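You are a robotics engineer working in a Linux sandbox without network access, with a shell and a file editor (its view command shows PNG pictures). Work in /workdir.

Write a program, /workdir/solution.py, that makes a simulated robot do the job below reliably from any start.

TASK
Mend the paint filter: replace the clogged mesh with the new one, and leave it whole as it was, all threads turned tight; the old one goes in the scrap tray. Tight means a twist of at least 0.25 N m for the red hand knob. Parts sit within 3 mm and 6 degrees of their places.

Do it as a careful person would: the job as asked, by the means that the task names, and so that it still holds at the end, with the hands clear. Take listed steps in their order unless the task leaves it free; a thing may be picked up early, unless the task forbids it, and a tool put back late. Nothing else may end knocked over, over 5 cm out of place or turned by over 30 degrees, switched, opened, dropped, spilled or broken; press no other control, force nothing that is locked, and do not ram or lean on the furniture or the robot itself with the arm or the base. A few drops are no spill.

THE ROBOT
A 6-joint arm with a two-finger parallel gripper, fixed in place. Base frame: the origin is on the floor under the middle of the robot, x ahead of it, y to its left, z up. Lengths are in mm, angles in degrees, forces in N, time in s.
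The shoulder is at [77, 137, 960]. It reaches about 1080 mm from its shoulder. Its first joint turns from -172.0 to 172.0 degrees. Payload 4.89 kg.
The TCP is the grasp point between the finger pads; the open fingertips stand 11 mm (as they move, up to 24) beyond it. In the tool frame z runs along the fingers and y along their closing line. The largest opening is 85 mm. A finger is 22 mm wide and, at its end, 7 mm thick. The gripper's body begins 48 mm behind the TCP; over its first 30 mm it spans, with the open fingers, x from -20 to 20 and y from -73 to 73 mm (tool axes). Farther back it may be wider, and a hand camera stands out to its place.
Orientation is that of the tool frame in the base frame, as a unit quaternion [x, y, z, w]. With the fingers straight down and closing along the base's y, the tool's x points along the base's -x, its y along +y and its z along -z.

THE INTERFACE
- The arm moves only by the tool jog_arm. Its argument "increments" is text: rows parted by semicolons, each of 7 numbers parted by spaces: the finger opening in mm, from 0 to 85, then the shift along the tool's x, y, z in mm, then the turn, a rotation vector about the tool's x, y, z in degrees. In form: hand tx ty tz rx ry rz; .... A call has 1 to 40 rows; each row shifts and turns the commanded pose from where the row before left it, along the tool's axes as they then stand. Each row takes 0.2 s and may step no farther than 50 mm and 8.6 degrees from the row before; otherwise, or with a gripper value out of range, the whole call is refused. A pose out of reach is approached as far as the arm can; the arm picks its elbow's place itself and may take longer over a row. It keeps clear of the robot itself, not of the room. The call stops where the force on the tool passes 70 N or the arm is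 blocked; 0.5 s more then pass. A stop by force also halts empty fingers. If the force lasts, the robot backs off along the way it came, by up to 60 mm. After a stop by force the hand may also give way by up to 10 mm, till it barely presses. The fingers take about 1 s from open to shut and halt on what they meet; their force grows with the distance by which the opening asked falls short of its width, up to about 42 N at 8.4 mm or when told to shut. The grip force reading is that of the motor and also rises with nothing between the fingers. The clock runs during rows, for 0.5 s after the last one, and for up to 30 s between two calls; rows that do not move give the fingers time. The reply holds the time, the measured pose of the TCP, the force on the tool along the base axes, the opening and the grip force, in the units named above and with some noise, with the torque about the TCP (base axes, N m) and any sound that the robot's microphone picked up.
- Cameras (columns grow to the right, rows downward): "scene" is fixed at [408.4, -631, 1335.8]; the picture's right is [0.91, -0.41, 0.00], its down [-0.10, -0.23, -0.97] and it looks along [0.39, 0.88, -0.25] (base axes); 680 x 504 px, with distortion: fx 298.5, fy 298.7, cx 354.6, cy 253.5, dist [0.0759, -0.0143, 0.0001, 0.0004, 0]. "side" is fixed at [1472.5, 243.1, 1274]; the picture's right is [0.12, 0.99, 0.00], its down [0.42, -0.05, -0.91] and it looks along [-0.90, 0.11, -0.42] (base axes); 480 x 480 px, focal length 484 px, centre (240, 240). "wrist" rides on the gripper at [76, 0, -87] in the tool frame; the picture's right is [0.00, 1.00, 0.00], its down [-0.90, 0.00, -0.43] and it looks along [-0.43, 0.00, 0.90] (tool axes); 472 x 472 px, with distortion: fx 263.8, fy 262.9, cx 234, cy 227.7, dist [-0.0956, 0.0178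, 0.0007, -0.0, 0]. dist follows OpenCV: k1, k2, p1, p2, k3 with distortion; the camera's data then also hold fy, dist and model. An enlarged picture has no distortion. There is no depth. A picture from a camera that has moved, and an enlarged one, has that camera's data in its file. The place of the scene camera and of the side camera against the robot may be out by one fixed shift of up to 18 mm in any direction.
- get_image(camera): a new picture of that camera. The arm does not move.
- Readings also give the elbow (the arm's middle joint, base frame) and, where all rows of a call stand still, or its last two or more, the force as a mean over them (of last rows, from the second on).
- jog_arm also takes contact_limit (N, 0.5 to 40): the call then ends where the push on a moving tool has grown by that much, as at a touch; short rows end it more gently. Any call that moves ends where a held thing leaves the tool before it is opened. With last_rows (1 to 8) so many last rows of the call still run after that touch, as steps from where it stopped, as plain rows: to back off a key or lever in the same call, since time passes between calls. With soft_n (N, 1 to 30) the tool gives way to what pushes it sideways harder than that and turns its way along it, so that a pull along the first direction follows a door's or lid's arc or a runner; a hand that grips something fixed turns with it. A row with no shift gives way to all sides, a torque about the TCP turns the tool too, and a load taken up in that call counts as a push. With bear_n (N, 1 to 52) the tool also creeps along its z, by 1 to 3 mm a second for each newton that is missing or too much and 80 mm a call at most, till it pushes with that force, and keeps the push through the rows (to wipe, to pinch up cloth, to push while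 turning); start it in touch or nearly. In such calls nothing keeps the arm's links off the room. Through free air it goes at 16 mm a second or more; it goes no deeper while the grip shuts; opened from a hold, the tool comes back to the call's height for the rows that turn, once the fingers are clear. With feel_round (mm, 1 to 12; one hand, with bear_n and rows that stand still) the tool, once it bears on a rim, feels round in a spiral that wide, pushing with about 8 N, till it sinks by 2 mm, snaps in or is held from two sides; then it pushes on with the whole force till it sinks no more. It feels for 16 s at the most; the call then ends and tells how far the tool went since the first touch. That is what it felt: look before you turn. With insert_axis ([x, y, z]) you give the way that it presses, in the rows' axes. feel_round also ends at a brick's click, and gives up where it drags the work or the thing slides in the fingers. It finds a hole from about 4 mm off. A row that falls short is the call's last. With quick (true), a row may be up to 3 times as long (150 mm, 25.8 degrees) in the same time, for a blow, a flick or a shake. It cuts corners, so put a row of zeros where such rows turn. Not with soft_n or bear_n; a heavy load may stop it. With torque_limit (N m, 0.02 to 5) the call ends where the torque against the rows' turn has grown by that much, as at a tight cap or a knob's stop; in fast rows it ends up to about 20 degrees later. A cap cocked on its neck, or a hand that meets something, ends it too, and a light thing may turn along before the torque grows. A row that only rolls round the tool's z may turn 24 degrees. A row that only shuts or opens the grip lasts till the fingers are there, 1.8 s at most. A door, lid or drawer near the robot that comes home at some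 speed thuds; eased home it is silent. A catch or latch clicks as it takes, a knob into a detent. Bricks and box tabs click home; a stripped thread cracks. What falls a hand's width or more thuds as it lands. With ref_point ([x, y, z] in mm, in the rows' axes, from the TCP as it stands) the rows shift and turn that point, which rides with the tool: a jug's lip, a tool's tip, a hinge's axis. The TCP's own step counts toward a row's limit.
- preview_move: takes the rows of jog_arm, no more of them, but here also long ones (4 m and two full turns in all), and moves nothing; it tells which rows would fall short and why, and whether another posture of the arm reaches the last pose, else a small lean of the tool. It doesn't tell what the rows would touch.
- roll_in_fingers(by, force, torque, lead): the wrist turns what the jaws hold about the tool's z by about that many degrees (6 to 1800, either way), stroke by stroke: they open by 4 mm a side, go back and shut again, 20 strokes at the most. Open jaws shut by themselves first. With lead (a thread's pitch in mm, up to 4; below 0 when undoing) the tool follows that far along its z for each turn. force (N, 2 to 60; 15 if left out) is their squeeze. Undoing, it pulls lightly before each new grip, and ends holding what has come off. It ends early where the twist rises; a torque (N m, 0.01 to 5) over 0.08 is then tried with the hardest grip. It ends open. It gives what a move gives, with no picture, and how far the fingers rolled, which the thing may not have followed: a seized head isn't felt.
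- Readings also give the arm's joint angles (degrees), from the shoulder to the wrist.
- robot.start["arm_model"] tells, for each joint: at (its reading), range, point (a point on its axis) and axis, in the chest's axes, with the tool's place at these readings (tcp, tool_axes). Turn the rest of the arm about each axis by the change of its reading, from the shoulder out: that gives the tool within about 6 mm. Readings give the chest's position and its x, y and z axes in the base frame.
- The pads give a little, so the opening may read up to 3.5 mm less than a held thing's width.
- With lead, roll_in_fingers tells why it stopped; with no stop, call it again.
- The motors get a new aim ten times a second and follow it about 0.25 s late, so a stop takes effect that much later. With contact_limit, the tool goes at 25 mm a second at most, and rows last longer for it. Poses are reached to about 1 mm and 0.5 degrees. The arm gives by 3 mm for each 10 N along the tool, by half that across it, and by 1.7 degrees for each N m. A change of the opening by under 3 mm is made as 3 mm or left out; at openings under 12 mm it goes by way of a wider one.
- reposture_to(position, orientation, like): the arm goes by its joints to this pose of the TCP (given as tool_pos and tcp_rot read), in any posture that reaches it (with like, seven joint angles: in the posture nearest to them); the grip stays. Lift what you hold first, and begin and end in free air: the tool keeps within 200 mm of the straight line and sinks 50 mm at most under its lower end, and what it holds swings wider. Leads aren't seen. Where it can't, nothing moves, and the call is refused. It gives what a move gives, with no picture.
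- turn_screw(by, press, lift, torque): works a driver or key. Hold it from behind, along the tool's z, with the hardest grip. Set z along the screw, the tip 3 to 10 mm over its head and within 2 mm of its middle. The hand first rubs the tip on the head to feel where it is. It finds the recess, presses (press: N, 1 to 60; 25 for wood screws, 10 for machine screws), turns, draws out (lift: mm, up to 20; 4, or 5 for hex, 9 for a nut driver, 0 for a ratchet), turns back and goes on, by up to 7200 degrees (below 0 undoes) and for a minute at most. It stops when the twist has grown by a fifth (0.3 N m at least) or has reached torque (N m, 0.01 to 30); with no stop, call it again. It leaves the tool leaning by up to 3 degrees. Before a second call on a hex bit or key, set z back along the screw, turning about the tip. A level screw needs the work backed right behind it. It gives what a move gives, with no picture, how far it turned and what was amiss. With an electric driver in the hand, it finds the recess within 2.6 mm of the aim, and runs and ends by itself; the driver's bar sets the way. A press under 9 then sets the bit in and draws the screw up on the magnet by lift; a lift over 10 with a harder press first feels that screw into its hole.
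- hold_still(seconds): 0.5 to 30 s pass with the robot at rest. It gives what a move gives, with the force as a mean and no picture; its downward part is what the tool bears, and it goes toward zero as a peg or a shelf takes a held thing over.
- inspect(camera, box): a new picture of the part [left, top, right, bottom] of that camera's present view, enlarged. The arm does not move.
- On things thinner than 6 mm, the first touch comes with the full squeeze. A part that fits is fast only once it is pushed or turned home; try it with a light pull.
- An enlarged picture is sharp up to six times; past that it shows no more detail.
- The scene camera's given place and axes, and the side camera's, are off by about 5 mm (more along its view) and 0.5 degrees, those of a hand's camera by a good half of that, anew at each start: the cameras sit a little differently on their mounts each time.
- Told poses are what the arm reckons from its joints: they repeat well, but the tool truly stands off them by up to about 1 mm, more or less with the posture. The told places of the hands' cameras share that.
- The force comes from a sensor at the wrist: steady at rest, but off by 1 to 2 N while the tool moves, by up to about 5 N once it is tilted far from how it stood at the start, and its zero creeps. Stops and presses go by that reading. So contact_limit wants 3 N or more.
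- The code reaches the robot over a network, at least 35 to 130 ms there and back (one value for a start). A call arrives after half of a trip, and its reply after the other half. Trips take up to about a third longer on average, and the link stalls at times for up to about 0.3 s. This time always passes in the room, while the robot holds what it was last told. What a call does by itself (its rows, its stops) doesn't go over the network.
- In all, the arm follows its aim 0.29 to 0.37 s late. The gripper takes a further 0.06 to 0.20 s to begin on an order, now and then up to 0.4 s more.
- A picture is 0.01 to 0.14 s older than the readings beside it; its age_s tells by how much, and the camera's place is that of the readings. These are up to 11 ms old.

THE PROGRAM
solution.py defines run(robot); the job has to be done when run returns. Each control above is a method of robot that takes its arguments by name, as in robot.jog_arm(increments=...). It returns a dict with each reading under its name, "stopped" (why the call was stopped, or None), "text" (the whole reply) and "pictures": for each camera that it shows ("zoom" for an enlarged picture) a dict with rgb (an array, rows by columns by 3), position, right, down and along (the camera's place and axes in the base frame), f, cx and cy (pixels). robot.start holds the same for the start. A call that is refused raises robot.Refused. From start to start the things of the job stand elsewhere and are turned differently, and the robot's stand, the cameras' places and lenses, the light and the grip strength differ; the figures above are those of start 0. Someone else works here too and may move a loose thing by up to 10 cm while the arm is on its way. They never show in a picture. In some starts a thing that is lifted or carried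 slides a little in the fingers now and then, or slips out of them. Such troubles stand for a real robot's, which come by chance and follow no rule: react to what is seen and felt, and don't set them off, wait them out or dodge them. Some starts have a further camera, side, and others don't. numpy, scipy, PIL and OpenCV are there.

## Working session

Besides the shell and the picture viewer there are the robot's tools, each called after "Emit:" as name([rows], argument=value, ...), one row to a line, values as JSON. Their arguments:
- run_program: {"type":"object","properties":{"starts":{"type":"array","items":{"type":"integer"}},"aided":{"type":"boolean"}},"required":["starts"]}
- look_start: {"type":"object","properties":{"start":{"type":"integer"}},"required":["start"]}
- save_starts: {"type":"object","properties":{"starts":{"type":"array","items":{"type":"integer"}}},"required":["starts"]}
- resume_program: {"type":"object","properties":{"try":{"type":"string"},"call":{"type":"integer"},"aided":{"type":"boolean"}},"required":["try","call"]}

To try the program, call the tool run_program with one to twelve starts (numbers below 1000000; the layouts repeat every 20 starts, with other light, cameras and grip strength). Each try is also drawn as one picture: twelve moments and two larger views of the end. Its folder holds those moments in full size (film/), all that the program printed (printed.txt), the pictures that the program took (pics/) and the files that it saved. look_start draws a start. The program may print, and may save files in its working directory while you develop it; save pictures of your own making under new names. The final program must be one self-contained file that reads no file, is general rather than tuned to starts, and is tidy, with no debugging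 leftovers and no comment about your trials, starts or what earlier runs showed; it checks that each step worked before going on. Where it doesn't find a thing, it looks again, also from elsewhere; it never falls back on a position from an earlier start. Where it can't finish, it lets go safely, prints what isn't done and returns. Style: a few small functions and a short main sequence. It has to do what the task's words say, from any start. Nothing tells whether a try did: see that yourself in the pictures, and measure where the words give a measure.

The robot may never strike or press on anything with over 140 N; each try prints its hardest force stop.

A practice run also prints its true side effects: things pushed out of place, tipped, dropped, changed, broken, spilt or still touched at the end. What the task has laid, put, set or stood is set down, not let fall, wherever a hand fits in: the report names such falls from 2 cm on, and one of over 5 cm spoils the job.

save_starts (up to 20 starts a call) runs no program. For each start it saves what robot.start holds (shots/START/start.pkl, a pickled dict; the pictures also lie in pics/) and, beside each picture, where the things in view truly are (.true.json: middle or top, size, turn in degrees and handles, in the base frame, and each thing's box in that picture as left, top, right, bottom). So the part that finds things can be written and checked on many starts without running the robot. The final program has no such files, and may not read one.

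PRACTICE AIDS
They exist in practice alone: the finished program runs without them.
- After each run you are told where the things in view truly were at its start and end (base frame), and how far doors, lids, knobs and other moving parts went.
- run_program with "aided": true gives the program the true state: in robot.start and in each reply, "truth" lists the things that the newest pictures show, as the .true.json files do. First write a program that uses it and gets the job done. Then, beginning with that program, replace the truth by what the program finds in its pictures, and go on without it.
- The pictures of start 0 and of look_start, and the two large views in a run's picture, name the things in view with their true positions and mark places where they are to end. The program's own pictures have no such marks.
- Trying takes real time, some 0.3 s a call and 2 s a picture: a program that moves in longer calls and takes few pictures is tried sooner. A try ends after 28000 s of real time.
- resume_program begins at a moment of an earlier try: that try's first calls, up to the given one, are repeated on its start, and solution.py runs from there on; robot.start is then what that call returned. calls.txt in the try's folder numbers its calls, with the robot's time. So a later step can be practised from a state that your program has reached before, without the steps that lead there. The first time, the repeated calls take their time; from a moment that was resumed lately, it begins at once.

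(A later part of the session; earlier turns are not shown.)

```bash
cd /workdir && cat build.sh && wc -l src/core.py && sed -n 1,420p src/core.py
```

```text
#!/bin/bash
cd /workdir; if [ "$1" = final ]; then cp src/core.py solution.py; else cat src/core.py src/debug.py > solution.py; fi
python3 -c "import ast;ast.parse(open('solution.py').read())"
1212 src/core.py
"""Mend the paint filter: take its stack apart, swap the mesh and build it up again.

Lengths are in mm and angles in degrees. A pose is a 4 x 4 matrix in the base frame. The pose
of a part lies in the middle of its top face, with z up along its bore.
"""
from contextlib import suppress
from dataclasses import dataclass, replace
from itertools import product, takewhile
from operator import itemgetter
from typing import Callable

import cv2
import numpy as np
from numpy.linalg import inv, norm
from scipy.ndimage import binary_erosion, binary_opening, distance_transform_edt, maximum_filter
from scipy.optimize import least_squares
from scipy.spatial.transform import Rotation


# ---------------------------------------------------------------- the things of the job

@dataclass(frozen=True, eq=False)
class Part:
    name: str
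    radius: float
    height: float
    colour: Callable = None            # test on its top's tint, less the table's
    face: tuple = ()                   # radius and depth of each circle seen from above
    bands: tuple = ()                  # depth of each circle round its side
    half: tuple = ()                   # half its length and breadth, if it is a rectangle
    period: float = 0                  # turn after which it looks the same; 0 if it is round
    width: float = 0                   # between the pads
    pinch: float = 0                   # depth under its top at which the pads take it
    seat: float = 0                    # height of its top over the table, on the rod
    topples: tuple = (90,)             # tilts at which it may come to rest after a fall

    @property
    def opening(self):
        return 2 * self.radius + 12


KNOB = Part('red knob', 20.5, 24, lambda red, yellow, light: red > .25,
            face=((4.3, 0),), period=60, width=36, pinch=9, seat=142, topples=(90, 48))
COLLAR = Part('brass collar', 13.5, 12, lambda red, yellow, light: abs(red) < .2 and yellow > -.14,
              face=((13.5, 0), (6, 0), (4.5, 1.5)), bands=(12,), width=27, pinch=3, seat=118)
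HOUSING = Part('housing', 24, 74, lambda red, yellow, light: -.25 < red < 0 and yellow < 0,
               face=((23.8, 0), (4.5, 0)), bands=(74,), width=48, pinch=19, seat=106)
RING = Part('pressure ring', 14, 16, lambda red, yellow, light: -.25 < red < -.05 and light > 0,
            face=((14, 0), (6.5, 0), (4.5, 2)), bands=(16,), width=28, pinch=7, seat=98)
NEW_MESH = Part('new mesh', 15, 50, lambda red, yellow, light: yellow < -.23,
                face=((15, 1), (14, 0), (7.5, 0), (4.5, 3)), bands=(9, 49), width=30, pinch=8,
                seat=82)
OLD_MESH = replace(NEW_MESH, name='clogged mesh')
TRAY = Part('scrap tray', 83, 30, lambda red, yellow, light: red > -.08 and light < -.2,
            half=(63.5, 53.5), period=180, width=170)
PLATE = Part('base plate', 86, 6, half=(75, 42), period=180)

BASE_BLOCKS = ((32, 29), 32), ((63, 10), 30)    # on the plate: half sizes and height
ROD_TIP, TRAY_FLOOR, KNOB_HEAD = 135, 4, 15
THREAD_PITCH, THREAD_TRAVEL = 1.25, 7.3
TIGHT = .5                             # N m, with a good margin over what the job asks
FINGERTIP, PINCH_POINT = 24, 17.5      # along the tool's z
UPPER_ARM, FOREARM = 425, 390
FULL_REACH, FULL_ROLL, FULL_LEAN = 800, 170, 28
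ASLANT = 50                            # pitch of the hold that rights a fallen part
TRIES = 8
UP = np.array([0., 0., 1.])
first = itemgetter(0)


class Mishap(Exception):
    """A move went wrong; looking again and trying anew may mend it."""


class Impasse(Exception):
    """The job cannot go on."""


# ---------------------------------------------------------------- geometry

def frame(position=(0, 0, 0), turn=(0, 0, 0)):
    pose = np.eye(4)
    pose[:3, :3] = Rotation.from_rotvec(np.radians(turn)).as_matrix()
    pose[:3, 3] = position
    return pose


def turn_of(pose):
    return np.degrees(Rotation.from_matrix(pose[:3, :3]).as_rotvec())


def bearing_of(vector):
    return np.degrees(np.arctan2(vector[1], vector[0]))


def yaw_of(pose):
    return bearing_of(pose[:, 0])


def tilt_of(pose):
    return np.degrees(np.arccos(np.clip(pose[2, 2], -1, 1)))


def apply(pose, points):
    return points @ pose[:3, :3].T + pose[:3, 3]


def nudged(pose, shift=(0, 0, 0), turn=(0, 0, 0)):
    """The pose shifted, and turned about its own origin, along the base's axes."""
    moved = frame(turn=turn) @ pose
    moved[:3, 3] = pose[:3, 3] + shift
    return moved


def apart(a, b):
    """Level distance between two poses."""
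    return norm(a[:2, 3] - b[:2, 3])


def unit(angle):
    angle = np.radians(angle)
    return np.stack([np.cos(angle), np.sin(angle), 0 * angle], -1)


def grid(*axes):
    return np.stack(np.meshgrid(*axes, indexing='ij'), -1).astype(float)


def pointing_down(position, yaw):
    """Tool pose with the fingers down and the camera looking towards that yaw."""
    return frame(position, yaw * UP) @ frame(turn=(0, 180, 0))


def hand_points(opening):
    """Points that fill the fingers, their links, the gripper's body and the camera."""
    boxes = [(-11, 11, opening / 2 + 8, 12, FINGERTIP), (-11, 11, opening / 2 + 13, -15, 0),
             (-20, 20, opening / 2 + 33, -45, -15), (-20, 20, 72, -95, -45),
             (-38, 38, 38, -190, -95), (-54, 98, 16, -118, -82)]

    def span(low, high):
        return np.linspace(low, high, int((high - low) / 12) + 2)
    return np.concatenate([grid(span(x0, x1), span(-y, y), span(z0, z1)).reshape(-1, 3)
                           for x0, x1, y, z0, z1 in boxes])


# ---------------------------------------------------------------- the parts' edges

def circle(radius, depth=0, count=64):
    angles = np.arange(count) * 360 / count
    return radius * unit(angles) - depth * UP, unit(angles + 90)


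def knob_rim():
    """A round body with six bevelled lobes."""
    body, lobe = (np.linspace(-a, a, 8) for a in (14, 65))
    edges = []
    for yaw in range(0, 360, 60):
        edges.append((17 * unit(yaw + 30 + body), unit(yaw + 120 + body)))
        edges.append((16.5 * unit(yaw) + 4 * unit(yaw + lobe) - UP, unit(yaw + 90 + lobe)))
    return edges


def box_rim(half):
    edges = []
    for side in range(4):
        out, along = unit(90 * side), unit(90 * side + 90)
        spread = np.linspace(-1, 1, 24)[:, None] * (half[1 - side % 2] - 10)
        edges.append((half[side % 2] * out + spread * along, np.tile(along, (24, 1))))
    return edges


def side_band(part, depth, eye):
    """The arc of a circle round the part's side that faces the eye, all in the part's frame."""
    points, tangents = circle(part.radius, depth)
    facing = ((eye - points) * np.cross(tangents, UP)).sum(1) > .08 * norm(eye)
    return points[facing], tangents[facing]


def outline(part, eye=None):
    """Points and tangents of the top face's edges, and of the side's as far as the eye sees."""
    edges = [circle(radius, depth, 64 if radius > 10 else 32) for radius, depth in part.face]
    edges += knob_rim() if part is KNOB else box_rim(part.half) if part.half else []
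    if eye is not None:
        edges += [side_band(part, depth, eye) for depth in part.bands]
    return [np.concatenate(column) for column in zip(*edges)]


# ---------------------------------------------------------------- pictures

class View:
    """A picture of the wrist camera; mount is the camera's offset from its told place."""

    def __init__(self, picture, mount):
        self.rgb = cv2.GaussianBlur(np.asarray(picture['rgb'], np.float32), (0, 0), 1)
        self.told = frame(picture['position'])
        self.told[:3, :3] = np.transpose([picture[axis] for axis in ('right', 'down', 'along')])
        self.pose = self.told @ frame(mount[:3], mount[3:])
        self.eye = self.pose[:3, 3]
        self.focal = np.array([picture['f'], picture.get('fy') or picture['f']])
        self.centre = np.array([picture['cx'], picture['cy']])
        self.dist = np.zeros(2) if picture.get('dist') is None else picture['dist']

    def project(self, points):
        local = (points - self.eye) @ self.pose[:3, :3]
        flat = np.clip(local[..., :2] / np.maximum(local[..., 2:], 1), -2, 2)
        r2 = (flat ** 2).sum(-1, keepdims=True)
        return flat * (1 + self.dist[0] * r2 + self.dist[1] * r2 ** 2) * self.focal + self.centre

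    def ray(self, pixel):
        """The ray through a pixel, of unit depth."""
        flat = (pixel - self.centre) / self.focal
        return self.pose[:3, :3] @ np.r_[flat / (1 + self.dist[0] * flat @ flat), 1]

    def colours(self, points):
        return sample(self.rgb, self.project(points))


def sample(image, pixels):
    values = cv2.remap(image, np.float32(pixels).reshape(-1, pixels.shape[-2], 2), None,
                       cv2.INTER_LINEAR, borderMode=cv2.BORDER_REPLICATE)
    return values.reshape(pixels.shape[:-1] + image.shape[2:])


def tint(rgb):
    """Redness, yellowness and lightness, as logarithms."""
    red, green, blue = np.moveaxis(np.log(rgb + 4), -1, 0)
    return np.stack([red - green, green - blue, (red + green + blue) / 3], -1)


def has_colour(view, part, pose, wood):
    top = circle(min(.75 * part.radius, .4 * part.radius + 7))[0]
    return part.colour(*tint(np.median(view.colours(apply(pose, top)), 0)) - wood)


def bare_wood(view, wood):
    """Mask of the large patches that have the table's tint."""
    alike = (abs(tint(view.rgb) - wood) < (.075, .1, .45)).all(-1)
    alike = cv2.morphologyEx(np.uint8(alike), cv2.MORPH_OPEN, np.ones((5, 5)))
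    _, labels, stats, _ = cv2.connectedComponentsWithStats(alike)
    mask = np.float32(alike & (stats[labels, cv2.CC_STAT_AREA] > 1500))
    mask[[0, -1]] = mask[:, [0, -1]] = 0
    return mask


def red_blobs(view):
    """Poses that a knob would have to make the round red patches of a picture, largest first."""
    tints = tint(view.rgb)
    red = np.uint8(KNOB.colour(*np.moveaxis(tints - np.median(tints, (0, 1)), -1, 0)))
    _, _, stats, centres = cv2.connectedComponentsWithStats(red)
    return [frame(view.eye + view.ray(centre) * view.focal[0] * 19 / np.sqrt(area / np.pi))
            for (_, _, w, h, area), centre in sorted(zip(stats[1:], centres[1:]),
                                                     key=lambda blob: -blob[0][4])
            if area > 120 and area > .4 * max(w, h) ** 2]


def grain(view, plane, count, step):
    """Which way and how clearly the picture's edges run, on a square of cells in a plane."""
    across = np.arange(-count, count + 1) * step
    image = view.colours(apply(plane, grid(across, across, [0])[:, :, 0]))
    gx, gy = (cv2.Sobel(image, -1, *order, scale=1 / 8) for order in ((0, 1), (1, 0)))
    xx, yy, xy = (gx * gx).sum(2), (gy * gy).sum(2), (gx * gy).sum(2)
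    tensor = cv2.GaussianBlur(np.dstack([xx - yy, 2 * xy, xx + yy]), (0, 0), .8)
    around = cv2.GaussianBlur(xx + yy, (0, 0), 3)[..., None]
    return tensor[..., :2] / (tensor[..., 2:] + around + 3)


def likeness(field, part, yaw, step):
    """For each cell, how well the grain runs along the edges of a top face centred there."""
    points, tangents = outline(part)
    level = points[:, 2] >= -1
    points, tangents = (apply(frame(turn=yaw * UP), a[level]) for a in (points, tangents))
    size = int(part.radius / step) + 1
    kernel = np.zeros((2 * size + 1, 2 * size + 1, 2), np.float32)
    tx, ty, _ = tangents.T
    np.add.at(kernel, tuple(np.rint(points[:, :2] / step).astype(int).T + size),
              np.c_[ty * ty - tx * tx, -2 * tx * ty] / len(points))
    return sum(cv2.filter2D(field[..., k], -1, kernel[..., k], borderType=cv2.BORDER_CONSTANT)
               for k in range(2))


def best_places(views, part, plane, reach, step, most=1):
    """Scores and poses of the best matches of the part's top face in a plane."""
    rim, count = int(part.radius / step) + 1, int(reach / step)
    field = np.mean([grain(view, plane, count + rim, step) for view in views], 0)
    yaws = np.arange(-part.period / 2, part.period / 2, 150 / part.radius) if part.period else [0]
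    scores = np.array([likeness(field, part, yaw, step)[rim:-rim, rim:-rim] for yaw in yaws])
    places = []
    for _ in range(most):
        k, i, j = np.unravel_index(scores.argmax(), scores.shape)
        offset = frame(((i - count) * step, (j - count) * step, 0), yaws[k] * UP)
        places.append((scores[k, i, j], plane @ offset))
        scores[:, max(i - rim, 0):i + rim, max(j - rim, 0):j + rim] = -1
    return places


def nearest_edges(view, points, tangents, reach):
    """Where the picture has an edge across each point, within so many pixels."""
    at = view.project(points)
    along = view.project(points + .1 * tangents) - at
    along /= norm(along, axis=1, keepdims=True) + 1e-9
    across = along[:, ::-1] * (1, -1)
    steps = np.arange(-reach - 2, reach + 3)
    lines = at[:, None] + steps[:, None] * across[:, None]
    profile = np.mean([sample(view.rgb, lines + k * along[:, None]) for k in (-2, 0, 2)], 0)
    slope = norm(profile[:, 2:] - profile[:, :-2], axis=2)
    before, peak, after = slope[:, :-2], slope[:, 1:-1], slope[:, 2:]
    merit = (peak >= before) * (peak > after) * (peak > 3) * np.sqrt(peak)
    best = np.arange(len(at)), (merit * np.exp(-(steps[2:-2] / reach) ** 2)).argmax(1)
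    bend = np.minimum(before + after - 2 * peak, -1e-6)
    shift = steps[2:-2][best[1]] + ((before - after) / (2 * bend))[best]
    return at + shift[:, None] * across, across, merit[best] > 0


def refine(view, part, pose):
    """Draw the part's outline onto the picture's edges; gives how well it meets them, and where."""
    slack = np.array([10, 10, 10, 5, 5, 10 if part.period else .01])
    for reach in (10, 7, 5, 4, 4):
        points, tangents = outline(part, apply(inv(pose), view.eye))
        off_pads = abs(points @ pose[:3, :3].T @ view.pose[:3, 0]) < part.width / 2 - .8
        points, tangents = points[off_pads], tangents[off_pads] @ pose[:3, :3].T
        edges, across, found = nearest_edges(view, apply(pose, points), tangents, reach)

        def changed(change):
            return pose @ frame(*np.split(change * slack, 2))

        def gaps(change):
            seen = view.project(apply(changed(change), points))
            return np.where(found, ((seen - edges) * across).sum(1), 99)
        change = least_squares(lambda c: np.r_[gaps(c), 2 * c], np.zeros(6), loss='cauchy',
                               f_scale=reach / 5, max_nfev=12).x
        share, pose = np.mean(np.exp(-(gaps(change) / 1.2) ** 2)), changed(change)
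    return share, pose


def best_fit(view, part, guesses, depth, reach):
    """Of the poses near some guesses, the one that suits a picture best: share, score and pose."""
    places = []
    for guess in guesses:
        sight = guess[:3, 3] - view.eye
        count = int(np.ceil(depth / (.025 * norm(sight))))
        for k in range(-count, count + 1):
            plane = nudged(guess, .025 * k * sight)
            places += best_places([view], part, plane, reach, part.radius * reach / 400)
    places.sort(key=first, reverse=True)
    share, pose = max((refine(view, part, rough) for _, rough in places[:3]), key=first)
    return share, places[0][0], pose


def measure(view, part, guess, depth=10):
    """The part's pose near a guess, or None if the picture does not show it there."""
    share, score, pose = best_fit(view, part, [guess], depth, 10)
    return pose if share > (.5 if score > .22 else .75) else None


class Camera:
    def __init__(self, arm):
        self.arm, self.mount = arm, np.zeros(6)
        self.lens = self.wide()
        self.lens_at = arm.pose

    def wide(self):
        return View(self.arm.robot.get_image(camera='wrist')['pictures']['wrist'], self.mount)

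    def zoom(self, part, pose):
        """An enlarged picture of the place where the part is expected."""
        middle = apply(self.lens_at @ inv(self.arm.pose) @ pose, -part.height / 2 * UP)
        span = np.hypot(part.radius, part.height / 2) + 14
        size = np.array(self.lens.rgb.shape[1::-1])
        half = np.clip(self.lens.focal * span / norm(middle - self.lens.eye), 30, size / 2)
        centre = np.clip(self.lens.project(middle), half, size - half)
        box = [int(edge) for edge in np.r_[centre - half, centre + half]]
        return View(self.arm.robot.inspect(camera='wrist', box=box)['pictures']['zoom'], self.mount)

    def examine(self, part, guess, depth=10):
        return measure(self.zoom(part, guess), part, guess, depth)

    def calibrate(self, sightings, height):
        """Find the mount from sightings of one point of known height; gives that point."""
        def misfit(x):
            seen = [apply(view.told @ frame(x[2:5], x[5:]) @ inv(view.pose), point)
                    for view, point in sightings]
            return np.r_[np.ravel(seen - np.r_[x[:2], height]) / .25, x[2:5] / 4, x[5:] / .3]
        solved = least_squares(misfit, np.r_[sightings[0][1][:2], np.zeros(6)]).x
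        self.mount = solved[2:]
        return np.r_[solved[:2], height]


# ---------------------------------------------------------------- the arm

class Arm:
    """Moves the tool by poses. The aim is the commanded pose that the rows build on."""

    def __init__(self, robot):
        self.robot, self.opening = robot, 85
        self.shoulder = np.add(robot.start['chest position'], (60, 0, 0))
        self.read(robot.start)
        self.aim = self.pose

    def read(self, reply):
        self.pose = frame(reply['tool_pos'])
        self.pose[:3, :3] = Rotation.from_quat(reply['tcp_rot']).as_matrix()
        self.twist = reply['wrist_torque'][2]
        self.width, self.stopped = reply['gripper_width'], reply['stopped']

    def heading(self, point):
        """Yaw of the arm's plane when its wrist is over a point."""
        x, y, _ = point - self.shoulder
        return np.degrees(np.arctan2(y, x) - np.arcsin(133 / max(np.hypot(x, y), 133)))

    def wrist(self, pose):
        """Centres of the three wrist joints, from the tool inwards."""
        last = apply(pose, -242 * UP)
        across = unit(self.heading(last) + 90)
        out = np.cross(pose[:3, 2], across)
        middle = last - 100 * out / norm(out)
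        return np.array([last, middle, middle - 133 * across])

    def underside(self, pose):
        """Points round the undersides of the wrist joints and of the forearm's lower half."""
        wrist = self.wrist(pose)
```

```bash
cd /workdir && sed -n 420,860p src/core.py
```

```text
        wrist = self.wrist(pose)
        back = self.shoulder - wrist[2]
        span = norm(back)
        rise = np.arccos(min(1, (FOREARM ** 2 + span ** 2 - UPPER_ARM ** 2) / (2 * FOREARM * span)))
        forearm = apply(frame(turn=np.degrees(rise) * unit(bearing_of(back) - 90)), back / span)
        centres = np.r_[wrist, wrist[2] + np.outer((70, 140, 210), forearm)]
        return (centres[:, None] + np.r_[circle(45, 30, 6)[0], [-55 * UP]]).reshape(-1, 3)

    def roll(self, pose):
        """Angle of the last joint."""
        x, y, _ = apply(inv(pose), self.wrist(pose)[1])
        return np.degrees(np.arctan2(-y, x))

    def spare_reach(self, pose):
        return FULL_REACH - norm(self.wrist(pose)[2] - self.shoulder)

    def leaned(self, pose, angle, pivot=None):
        """The pose with the fingers leaning away from the robot, about the TCP or a pivot."""
        pivot = pose[:3, 3] if pivot is None else pivot
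        return frame(pivot, angle * unit(self.heading(pose[:3, 3]) - 90)) @ frame(-pivot) @ pose

    def rolled(self, pose, roll):
        return pose @ frame(turn=(roll - self.roll(pose)) * UP)

    def eased(self, pose, pivot=None):
        """The pose leaned, drawn in and rolled just enough for the arm to reach it."""
        for _ in range(200):
            outward = unit(self.heading(pose[:3, 3]))
            if self.spare_reach(pose) > 0:
                break
            if pose[:3, 2] @ outward < np.sin(np.radians(FULL_LEAN)):
                pose = self.leaned(pose, 3, pivot)
            else:
                pose = nudged(pose, -5 * outward)
        return self.rolled(pose, np.clip(self.roll(pose), -FULL_ROLL, FULL_ROLL))

    def path(self, start, end, step=40):
        """Poses on a straight line, rolling the way that the last joint allows."""
        rolls = self.roll(start), self.roll(end)
        swing = np.degrees(np.cross(start[:3, 2], end[:3, 2]))
        sweep = abs(self.heading(end[:3, 3]) - self.heading(start[:3, 3]))
        shift = end[:3, 3] - start[:3, 3]
        count = int(max(norm(shift) / step, (abs(np.diff(rolls)[0]) + 2 * norm(swing) + sweep) / 7))
        poses = []
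        for share in np.arange(1, count + 1) / (count + 1):
            pose = nudged(start, share * shift)
            axis = (1 - share) * start[:3, 2] + share * end[:3, 2]
            pose[:3, 2] = axis / norm(axis)
            side = np.cross(axis, np.cross(swing if norm(swing) > 1 else start[:3, 0], axis))
            pose[:3, 0] = side / norm(side)
            pose[:3, 1] = np.cross(pose[:3, 2], pose[:3, 0])
            poses.append(self.rolled(pose, np.interp(share, (0, 1), rolls)))
        return poses + [end] * 3

    def follow(self, poses, **limits):
        """Jog through poses; tells whether the arm got through without a stop."""
        for done in range(0, len(poses), 40):
            rows = []
            for pose in poses[done:done + 40]:
                step, self.aim = inv(self.aim) @ pose, pose
                rows.append(' '.join(f'{v:.3f}' for v in (self.opening, *step[:3, 3],
                                                          *turn_of(step))))
            self.read(self.robot.jog_arm(increments='; '.join(rows), **limits))
            lag = inv(self.aim) @ self.pose
            lost = self.stopped or 'bear_n' in limits or norm(np.r_[lag[:3, 3], turn_of(lag)]) > 4
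            trust = 1 if lost else .2 if len(poses) > 1 and not self.holds() else 0
            self.aim = self.aim @ frame(trust * lag[:3, 3], trust * turn_of(lag))
            if lost and (self.stopped or done + 40 < len(poses)):
                return False
        return True

    def move(self, goal, step=40, **limits):
        return self.follow(self.path(self.aim, goal, step), **limits)

    def rise(self, height, step=40, **limits):
        return self.move(nudged(self.aim, height * UP), step, **limits)

    def spin(self, angle, step=23, lead=0, **limits):
        """Roll about the tool's z, following a thread of that lead."""
        angles = np.linspace(0, angle, int(abs(angle) / step) + 2)[1:]
        poses = [self.aim @ frame(lead * a / 360 * UP, a * UP) for a in angles]
        return self.follow(poses + poses[-1:] * 2, **limits)

    def set_fingers(self, opening):
        self.opening = opening
        self.follow([self.aim])

    def holds(self):
        return self.width > self.opening + 4


# ---------------------------------------------------------------- the bench

class Bench:
    """The free space over the table, and where the parts stand."""
    CELL = 5

    def __init__(self, knob):
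        self.table = knob[2, 3] - KNOB.seat
        self.rod = nudged(knob, -KNOB.seat * UP)
        self.poses = {part: self.seat(part) for part in (KNOB, COLLAR, HOUSING, RING, OLD_MESH)}
        across = np.arange(-420, 421, self.CELL)
        self.cells = grid(across, across, np.arange(3, 250, self.CELL)) + self.rod[:3, 3]
        self.solid = self.cells[..., 2] < self.table + 200
        self.inland = np.full(self.cells.shape[:2], np.inf)    # distance from the table's edge
        self.wood = self.plate = None

    def seat(self, part):
        return nudged(self.rod, part.seat * UP)

    def on_rod(self, part):
        return apart(self.poses[part], self.rod) < part.radius

    def has_toppled(self, part):
        return tilt_of(self.poses[part]) > 25

    def is_upturned(self, part):
        """A knob on its head shows the same rim as one that stands, but lower."""
        return (part is KNOB and not self.has_toppled(part)
                and self.poses[part][2, 3] < self.table + KNOB.height - 1.5)

    def stands(self, part):
        return not (self.has_toppled(part) or self.is_upturned(part))

    def learn(self, views):
        """Take the table's tint, and the way the filter's base is turned, from pictures."""
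        around = apply(self.rod, np.array([circle(r)[0] for r in range(90, 160, 10)]))
        self.wood = np.median([tint(view.colours(around)) for view in views], (0, 1, 2))
        self.plate = best_places(views, PLATE, nudged(self.rod, PLATE.height * UP), 2, 2)[0][1]
        self.solid[self.near(self.rod, PLATE.radius), 7:] = False
        self.solid[self.inside(self.plate, np.add(PLATE.half, 8))] = False

    def find_edge(self, views):
        """Nothing stands past the edge that faces the robot: a line where the wood's tint ends."""
        strip, lines = grid(np.arange(100, 400, 5), np.arange(-240, 241, 20), [0])[:, :, 0], []
        for yaw in range(0, 360, 2):
            points = apply(frame(self.rod[:3, 3], yaw * UP), strip)
            yellow = np.mean([tint(view.colours(points))[..., 1] for view in views], 0)
            steps = np.percentile(yellow[:-3] - yellow[3:], 20, axis=1)
            offset = points[steps.argmax() + 1, 0] @ unit(yaw)
            lines.append((steps.max() * (offset < 0), yaw, offset))
        step, yaw, offset = max(lines)
        if step > .035:
            self.inland = offset - self.cells[:, :, 0] @ unit(yaw)
            self.solid[self.inland < 10] = False

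    def carve(self, views):
        """Space is free wherever a picture sees bare table through it."""
        if self.wood is None:
            self.learn(views)
            self.find_edge(views)
        self.solid &= self.hidden(self.cells, views)

    def hidden(self, points, views):
        return np.all([sample(bare_wood(view, self.wood), view.project(points)) < .9
                       for view in views], 0)

    def new_lumps(self, part, views, centre):
        """Where something of the part's size hides the table unaccountably, nearest first."""
        fresh = binary_erosion(self.heights(None) == self.table) & self.near(centre, 260)
        fresh = binary_opening(fresh & self.hidden(self.cells[:, :, 2], views), np.ones((2, 2)))
        count, labels = cv2.connectedComponents(np.uint8(fresh))
        size = 2 * part.radius * part.height / self.CELL ** 2
        lumps = (self.cells[labels == k, 0] for k in range(1, count))
        return sorted((lump.mean(0) for lump in lumps if .3 * size < len(lump) < 4 * size),
                      key=lambda spot: apart(frame(spot), centre))

    def near(self, pose, radius):
        return norm(self.cells[:, :, 0, :2] - pose[:2, 3], axis=2) < radius

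    def inside(self, pose, half):
        return (abs(apply(inv(pose), self.cells[:, :, 0])[..., :2]) < half).all(2)

    def footprint(self, part, margin):
        if part.half:
            return self.inside(self.poses[part], np.add(part.half, margin))
        return self.near(self.poses[part], part.radius + margin)

    def note(self, part, pose):
        """From now on the part counts by its own shape, not as an unknown lump."""
        if part is TRAY:
            pose = frame(np.r_[pose[:2, 3], self.table + TRAY.height], yaw_of(pose) * UP)
        self.poses[part] = pose
        if not self.on_rod(part):
            self.solid[self.footprint(part, 8)] = False

    def heights(self, without, rod=True):
        heights = np.where(self.solid, self.cells[..., 2], self.table).max(2)
        shapes = [(self.footprint(part, 2), pose[2, 3]) for part, pose in self.poses.items()
                  if part not in (without, TRAY) and (rod or not self.on_rod(part))]
        shapes += [(self.near(self.rod, 6), self.table + ROD_TIP)] * rod
        shapes += [(self.inland < 10, self.table + 1)]
        if self.plate is not None:
            shapes += [(self.inside(self.plate, half), self.table + top)
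                       for half, top in ((PLATE.half, PLATE.height), *BASE_BLOCKS)]
        if TRAY in self.poses:
            inner = self.footprint(TRAY, -8)
            shapes += [(self.footprint(TRAY, 2) & ~inner, self.table + TRAY.height),
                       (inner, self.table + TRAY_FLOOR)]
        for footprint, top in shapes:
            heights[footprint] = np.maximum(heights[footprint], top)
        return heights

    def clearance(self, without, rod=True):
        """A function that tells how far points are from all that stands on the table."""
        free = self.cells[..., 2] > self.heights(without, rod)[..., None]
        distance = distance_transform_edt(free) * self.CELL

        def lookup(points):
            index = np.rint((points - self.cells[0, 0, 0]) / self.CELL).astype(int)
            return distance[tuple(np.clip(index, 0, np.array(distance.shape) - 1).T)]
        return lookup

    def free_spots(self, part):
        """Poses for the part on free places close to the filter, with their merits, best first."""
        room = distance_transform_edt(self.heights(part) == self.table) * self.CELL
        room = np.minimum(room, self.inland / 2) * self.near(self.rod, 200)
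        spots, room = self.cells[::3, ::3, 0].reshape(-1, 3), room[::3, ::3].ravel()
        merit = np.minimum(room, 65) - .1 * norm(spots - self.rod[:3, 3], axis=1)
        return [(frame(np.r_[spots[k, :2], self.table + part.height], yaw * UP), merit[k])
                for k in np.argsort(-merit) if room[k] > part.radius + 10
                for yaw in range(0, 360, 30)]


# ---------------------------------------------------------------- the work

class Job:
    def __init__(self, robot):
        self.arm = Arm(robot)
        self.camera = Camera(self.arm)
        self.bench = None
        self.held = self.in_hand = None    # the part in the fingers, and its pose in the tool frame
        self.balked = []                   # grasps that the hand did not get to
        self.twist_held = 0                # what the knob has stood

    # -------- finding things

    def hover(self, point, height, turn=0):
        """Hold the hand over a point, with no regard to what stands on the table."""
        pose = pointing_down(point + height * UP, self.arm.heading(point) + turn)
        self.check(self.arm.move(self.arm.eased(pose, point)))

    def find_knob(self):
        """Scan the table from high up until a red patch looks like the knob from two places."""
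        arm, camera = self.arm, self.camera
        level = arm.shoulder[2] + 220
        arm.move(arm.eased(nudged(arm.aim, (level - arm.aim[2, 3]) * UP)))
        for bearing, radius in grid((30, 55, 5, -20, 80), (680, 520)).reshape(-1, 2):
            self.hover(arm.shoulder + radius * unit(bearing), level - arm.shoulder[2], 15)
            fits = (camera.examine(KNOB, blob, depth=100) for blob in red_blobs(camera.wide())[:4])
            knob = next((fit for fit in fits if fit is not None and fit[2, 2] > .98), None)
            if knob is not None and arm.spare_reach(pointing_down(knob[:3, 3], 0)) > 0:
                self.hover(knob[:3, 3], level - knob[2, 3])
                knob = camera.examine(KNOB, knob, depth=20)
                if knob is not None:
                    return knob
        raise Impasse('the filter is not in sight')

    def feel_height(self, top):
        """Touch a top face with shut fingers; gives its height."""
        arm = self.arm
        arm.set_fingers(0)
        arm.move(nudged(arm.aim, top + (FINGERTIP + 12) * UP - arm.aim[:3, 3]), 4, contact_limit=4)
        if not arm.stopped and arm.rise(-24, .7, contact_limit=3):
            raise Impasse('the knob is not felt where it is seen')
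        height = arm.pose[2, 3] - FINGERTIP
        arm.rise(60)
        arm.set_fingers(85)
        return height

    def place_filter(self):
        """Look at the knob from several sides and touch it: that places filter and camera."""
        knob, sightings = self.find_knob(), []
        for turn, height in ((0, 170), (0, 110), (-130, 110), (-130, 55), (130, 55), (0, 55)):
            self.hover(knob[:3, 3], height, turn)
            view = self.camera.zoom(KNOB, knob)
            seen = measure(view, KNOB, knob, depth=20)
            if seen is not None:
                knob = seen
                sightings.append((view, seen[:3, 3]))
        if len(sightings) < 5:
            raise Impasse('the knob cannot be made out from nearby')
        height = self.feel_height(np.mean([point for _, point in sightings[-3:]], 0))
        self.bench = Bench(frame(self.camera.calibrate(sightings, height), yaw_of(knob) * UP))

    def all_round(self, point):
        """Eight yaws for the hand over a point, in an order that the wrist can follow."""
        sense = -1 if self.arm.roll(self.arm.aim) < 0 else 1
        return self.arm.heading(point) + sense * np.linspace(-157, 157, 8)

    def survey(self, centre):
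        """Picture the table from all round a place, and map its free space."""
        above, views = np.r_[centre[:2], self.bench.table + 360], []
        for k, yaw in enumerate(self.all_round(above)):
            self.fly(self.arm.eased(pointing_down(above - (150, 30)[k % 2] * unit(yaw), yaw)))
            views.append(self.camera.wide())
        self.bench.carve(views)
        return views

    def stoop(self, point, yaw):
        """Bring the camera down to look at a point from the side."""
        self.approach(self.arm.eased(pointing_down(point + 65 * UP - 90 * unit(yaw), yaw), point))

    def look_at(self, part, guess):
        """Examine a place where the part's top face would be; tells whether it is there."""
        arm, point = self.arm, guess[:3, 3]
        if tilt_of(guess) > 25:
            self.stoop(point, bearing_of(-guess[:, 2]))
        else:
            yaw = yaw_of(arm.aim) + 180
            spot = point + (30 + 2 * part.radius) * UP + (part.radius - 14) * unit(yaw)
            self.fly(arm.eased(pointing_down(spot, yaw), point))
        pose = self.camera.examine(part, guess)
        if pose is not None:
            self.bench.note(part, pose)
        return pose is not None

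    def look_round(self, part, spot):
        """Seek, from all sides, the top face of a part that may be lying at a spot."""
        middle, fits = np.r_[spot[:2], self.bench.table + part.radius], []
        top = frame(part.height / 2 * UP)
        for yaw in self.all_round(middle):
            self.stoop(middle, yaw)
            view = self.camera.zoom(part, frame(middle) @ top)
            guesses = [frame(middle, tilt * unit(bearing_of(view.eye - middle) + turn)) @ top
                       for tilt in part.topples for turn in range(70, 111, 10)]
            fits.append(best_fit(view, part, guesses, 12, 16))
        share, _, pose = max(fits, key=first)
        return share > .5 and self.look_at(part, pose)

    def pick_out(self, part, views):
        """Try the likeliest places that a survey shows for a part standing on the table."""
        bench = self.bench
        plane = nudged(bench.rod, part.height * UP)
        others = [pose for other, pose in bench.poses.items()
                  if other not in (part, TRAY) and not bench.on_rod(other)]
        guesses = [guess for score, guess in
                   best_places(views, part, plane, 380, max(1, part.radius / 35), most=12)
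                   if score > .1 and all(apart(guess, pose) > 15 for pose in others)
                   and sum(has_colour(view, part, guess, bench.wood) for view in views) >= 3]
        return any(self.look_at(part, guess) for guess in guesses[:3])

    def spot_paint(self, views):
        """Tells whether the clogged mesh lies in the tray, where its paint shows bright."""
        bench = self.bench
        cells = bench.cells[bench.footprint(TRAY, -5), 4]
        red, _, light = np.median([tint(view.colours(cells)) - bench.wood for view in views], 0).T
        paint = cells[(red > .1) & (light > -.3)]
        if len(paint) > 12:
            bench.note(OLD_MESH, frame(paint.mean(0), (0, 90, 0)) @ frame(OLD_MESH.height / 2 * UP))
        return len(paint) > 12

    def look_on_rod(self, part):
        """Tells whether the part is on its seat or, like a bell, hangs on the rod's tip."""
        bench = self.bench
        tip = nudged(bench.rod, (ROD_TIP + 3) * UP)
        askew = [nudged(tip, 15 * unit(yaw), 16 * unit(yaw + 90)) for yaw in range(0, 360, 60)]
        for guess in [bench.seat(part)] + ([tip] + askew) * (part is HOUSING):
            if self.look_at(part, guess) and bench.on_rod(part):
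                return True
        bench.poses.pop(part, None)
        return False

    def search(self, part):
        """Look for a part on the rod, round where it last was, and then farther afield."""
        bench = self.bench
        last = bench.poses.pop(part, bench.rod)
        if part.seat and self.look_on_rod(part):
            return
        for centre in [last] + [nudged(bench.rod, 200 * unit(yaw)) for yaw in (0, 120, 240)]:
            views = self.survey(centre[:3, 3])
            if self.pick_out(part, views) or part is OLD_MESH and self.spot_paint(views):
                return
            spots = bench.new_lumps(part, views, centre)[:3] + [last[:3, 3]] * (centre is last)
            if part.seat and any(self.look_round(part, spot) for spot in spots):
                return
        raise Impasse(f'the {part.name} is not to be found on the table')

    def locate(self, part):
        if not (part in self.bench.poses and self.look_at(part, self.bench.poses[part])):
            self.search(part)

    def prepare(self):
        self.place_filter()
        views = self.survey(self.bench.rod[:3, 3])
        for part in (TRAY, NEW_MESH):
            if not self.pick_out(part, views):
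                self.search(part)

    # -------- moving about

    def room_test(self):
        """A function that tells whether the arm, with what it holds, has room at a tool pose."""
        arm, clearance = self.arm, self.bench.clearance(self.held)
        shape = hand_points(max(arm.opening, arm.width))
        if self.held:
            shape = np.r_[shape, apply(self.in_hand, circle(self.held.radius, self.held.height)[0])]
        return lambda tool: clearance(np.r_[apply(tool, shape), arm.underside(tool)]).min() >= 20

    def check(self, went_through=True):
        if self.held and not self.arm.holds():
            raise Mishap(f'the {self.held.name} slipped out of the fingers')
        if not went_through:
            raise Mishap(f'the arm did not get through ({self.arm.stopped or "it fell short"})')

    def fly(self, goal):
        """Go to a place over the goal, as low as there is room all the way."""
        arm, has_room = self.arm, self.room_test()
        for level in max(arm.aim[2, 3], goal[2, 3]) + np.arange(0, 300, 10):
            start, end = (arm.eased(nudged(p, (level - p[2, 3]) * UP)) for p in (arm.aim, goal))
            way = arm.path(start, end)
            if all(map(has_room, [start] + way)):
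                break
        self.check(arm.follow(arm.path(arm.aim, start) + way))

    def skim(self, goal):
        """Go straight for the goal, lifting only over what stands in the way."""
        arm, has_room = self.arm, self.room_test()
        line = [arm.aim] + arm.path(arm.aim, goal, 25)[:-2]
        needs = [next((lift for lift in range(0, 300, 10)
                       if has_room(arm.eased(nudged(pose, lift * UP)))), 300) for pose in line]
        way = [arm.aim]
        for pose, lift in zip(line, maximum_filter(needs, 3)):
            way += arm.path(way[-1], arm.eased(nudged(pose, lift * UP)), 30)[:-2]
        self.check(arm.follow(way[1:] + way[-1:] * 2))

    def approach(self, goal):
        """Get over the goal, keeping a held part low, and come down as far as there is room."""
        (self.skim if self.held else self.fly)(goal)
        way = takewhile(self.room_test(), self.arm.path(self.arm.aim, goal, 25))
        self.check(self.arm.follow(list(way)))

    def travel(self, goal):
        self.approach(goal)
        self.check(self.arm.move(goal, 5, contact_limit=6))

    def roomiest(self, part, options, rod=True):
        """Of (tool pose, merit) options, the best within reach, and the hand's gaps there."""
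        arm, clearance = self.arm, self.bench.clearance(part, rod)
        shape, rated = hand_points(part.opening), []
        handy_roll = arm.roll(arm.aim) if self.held else 0
```

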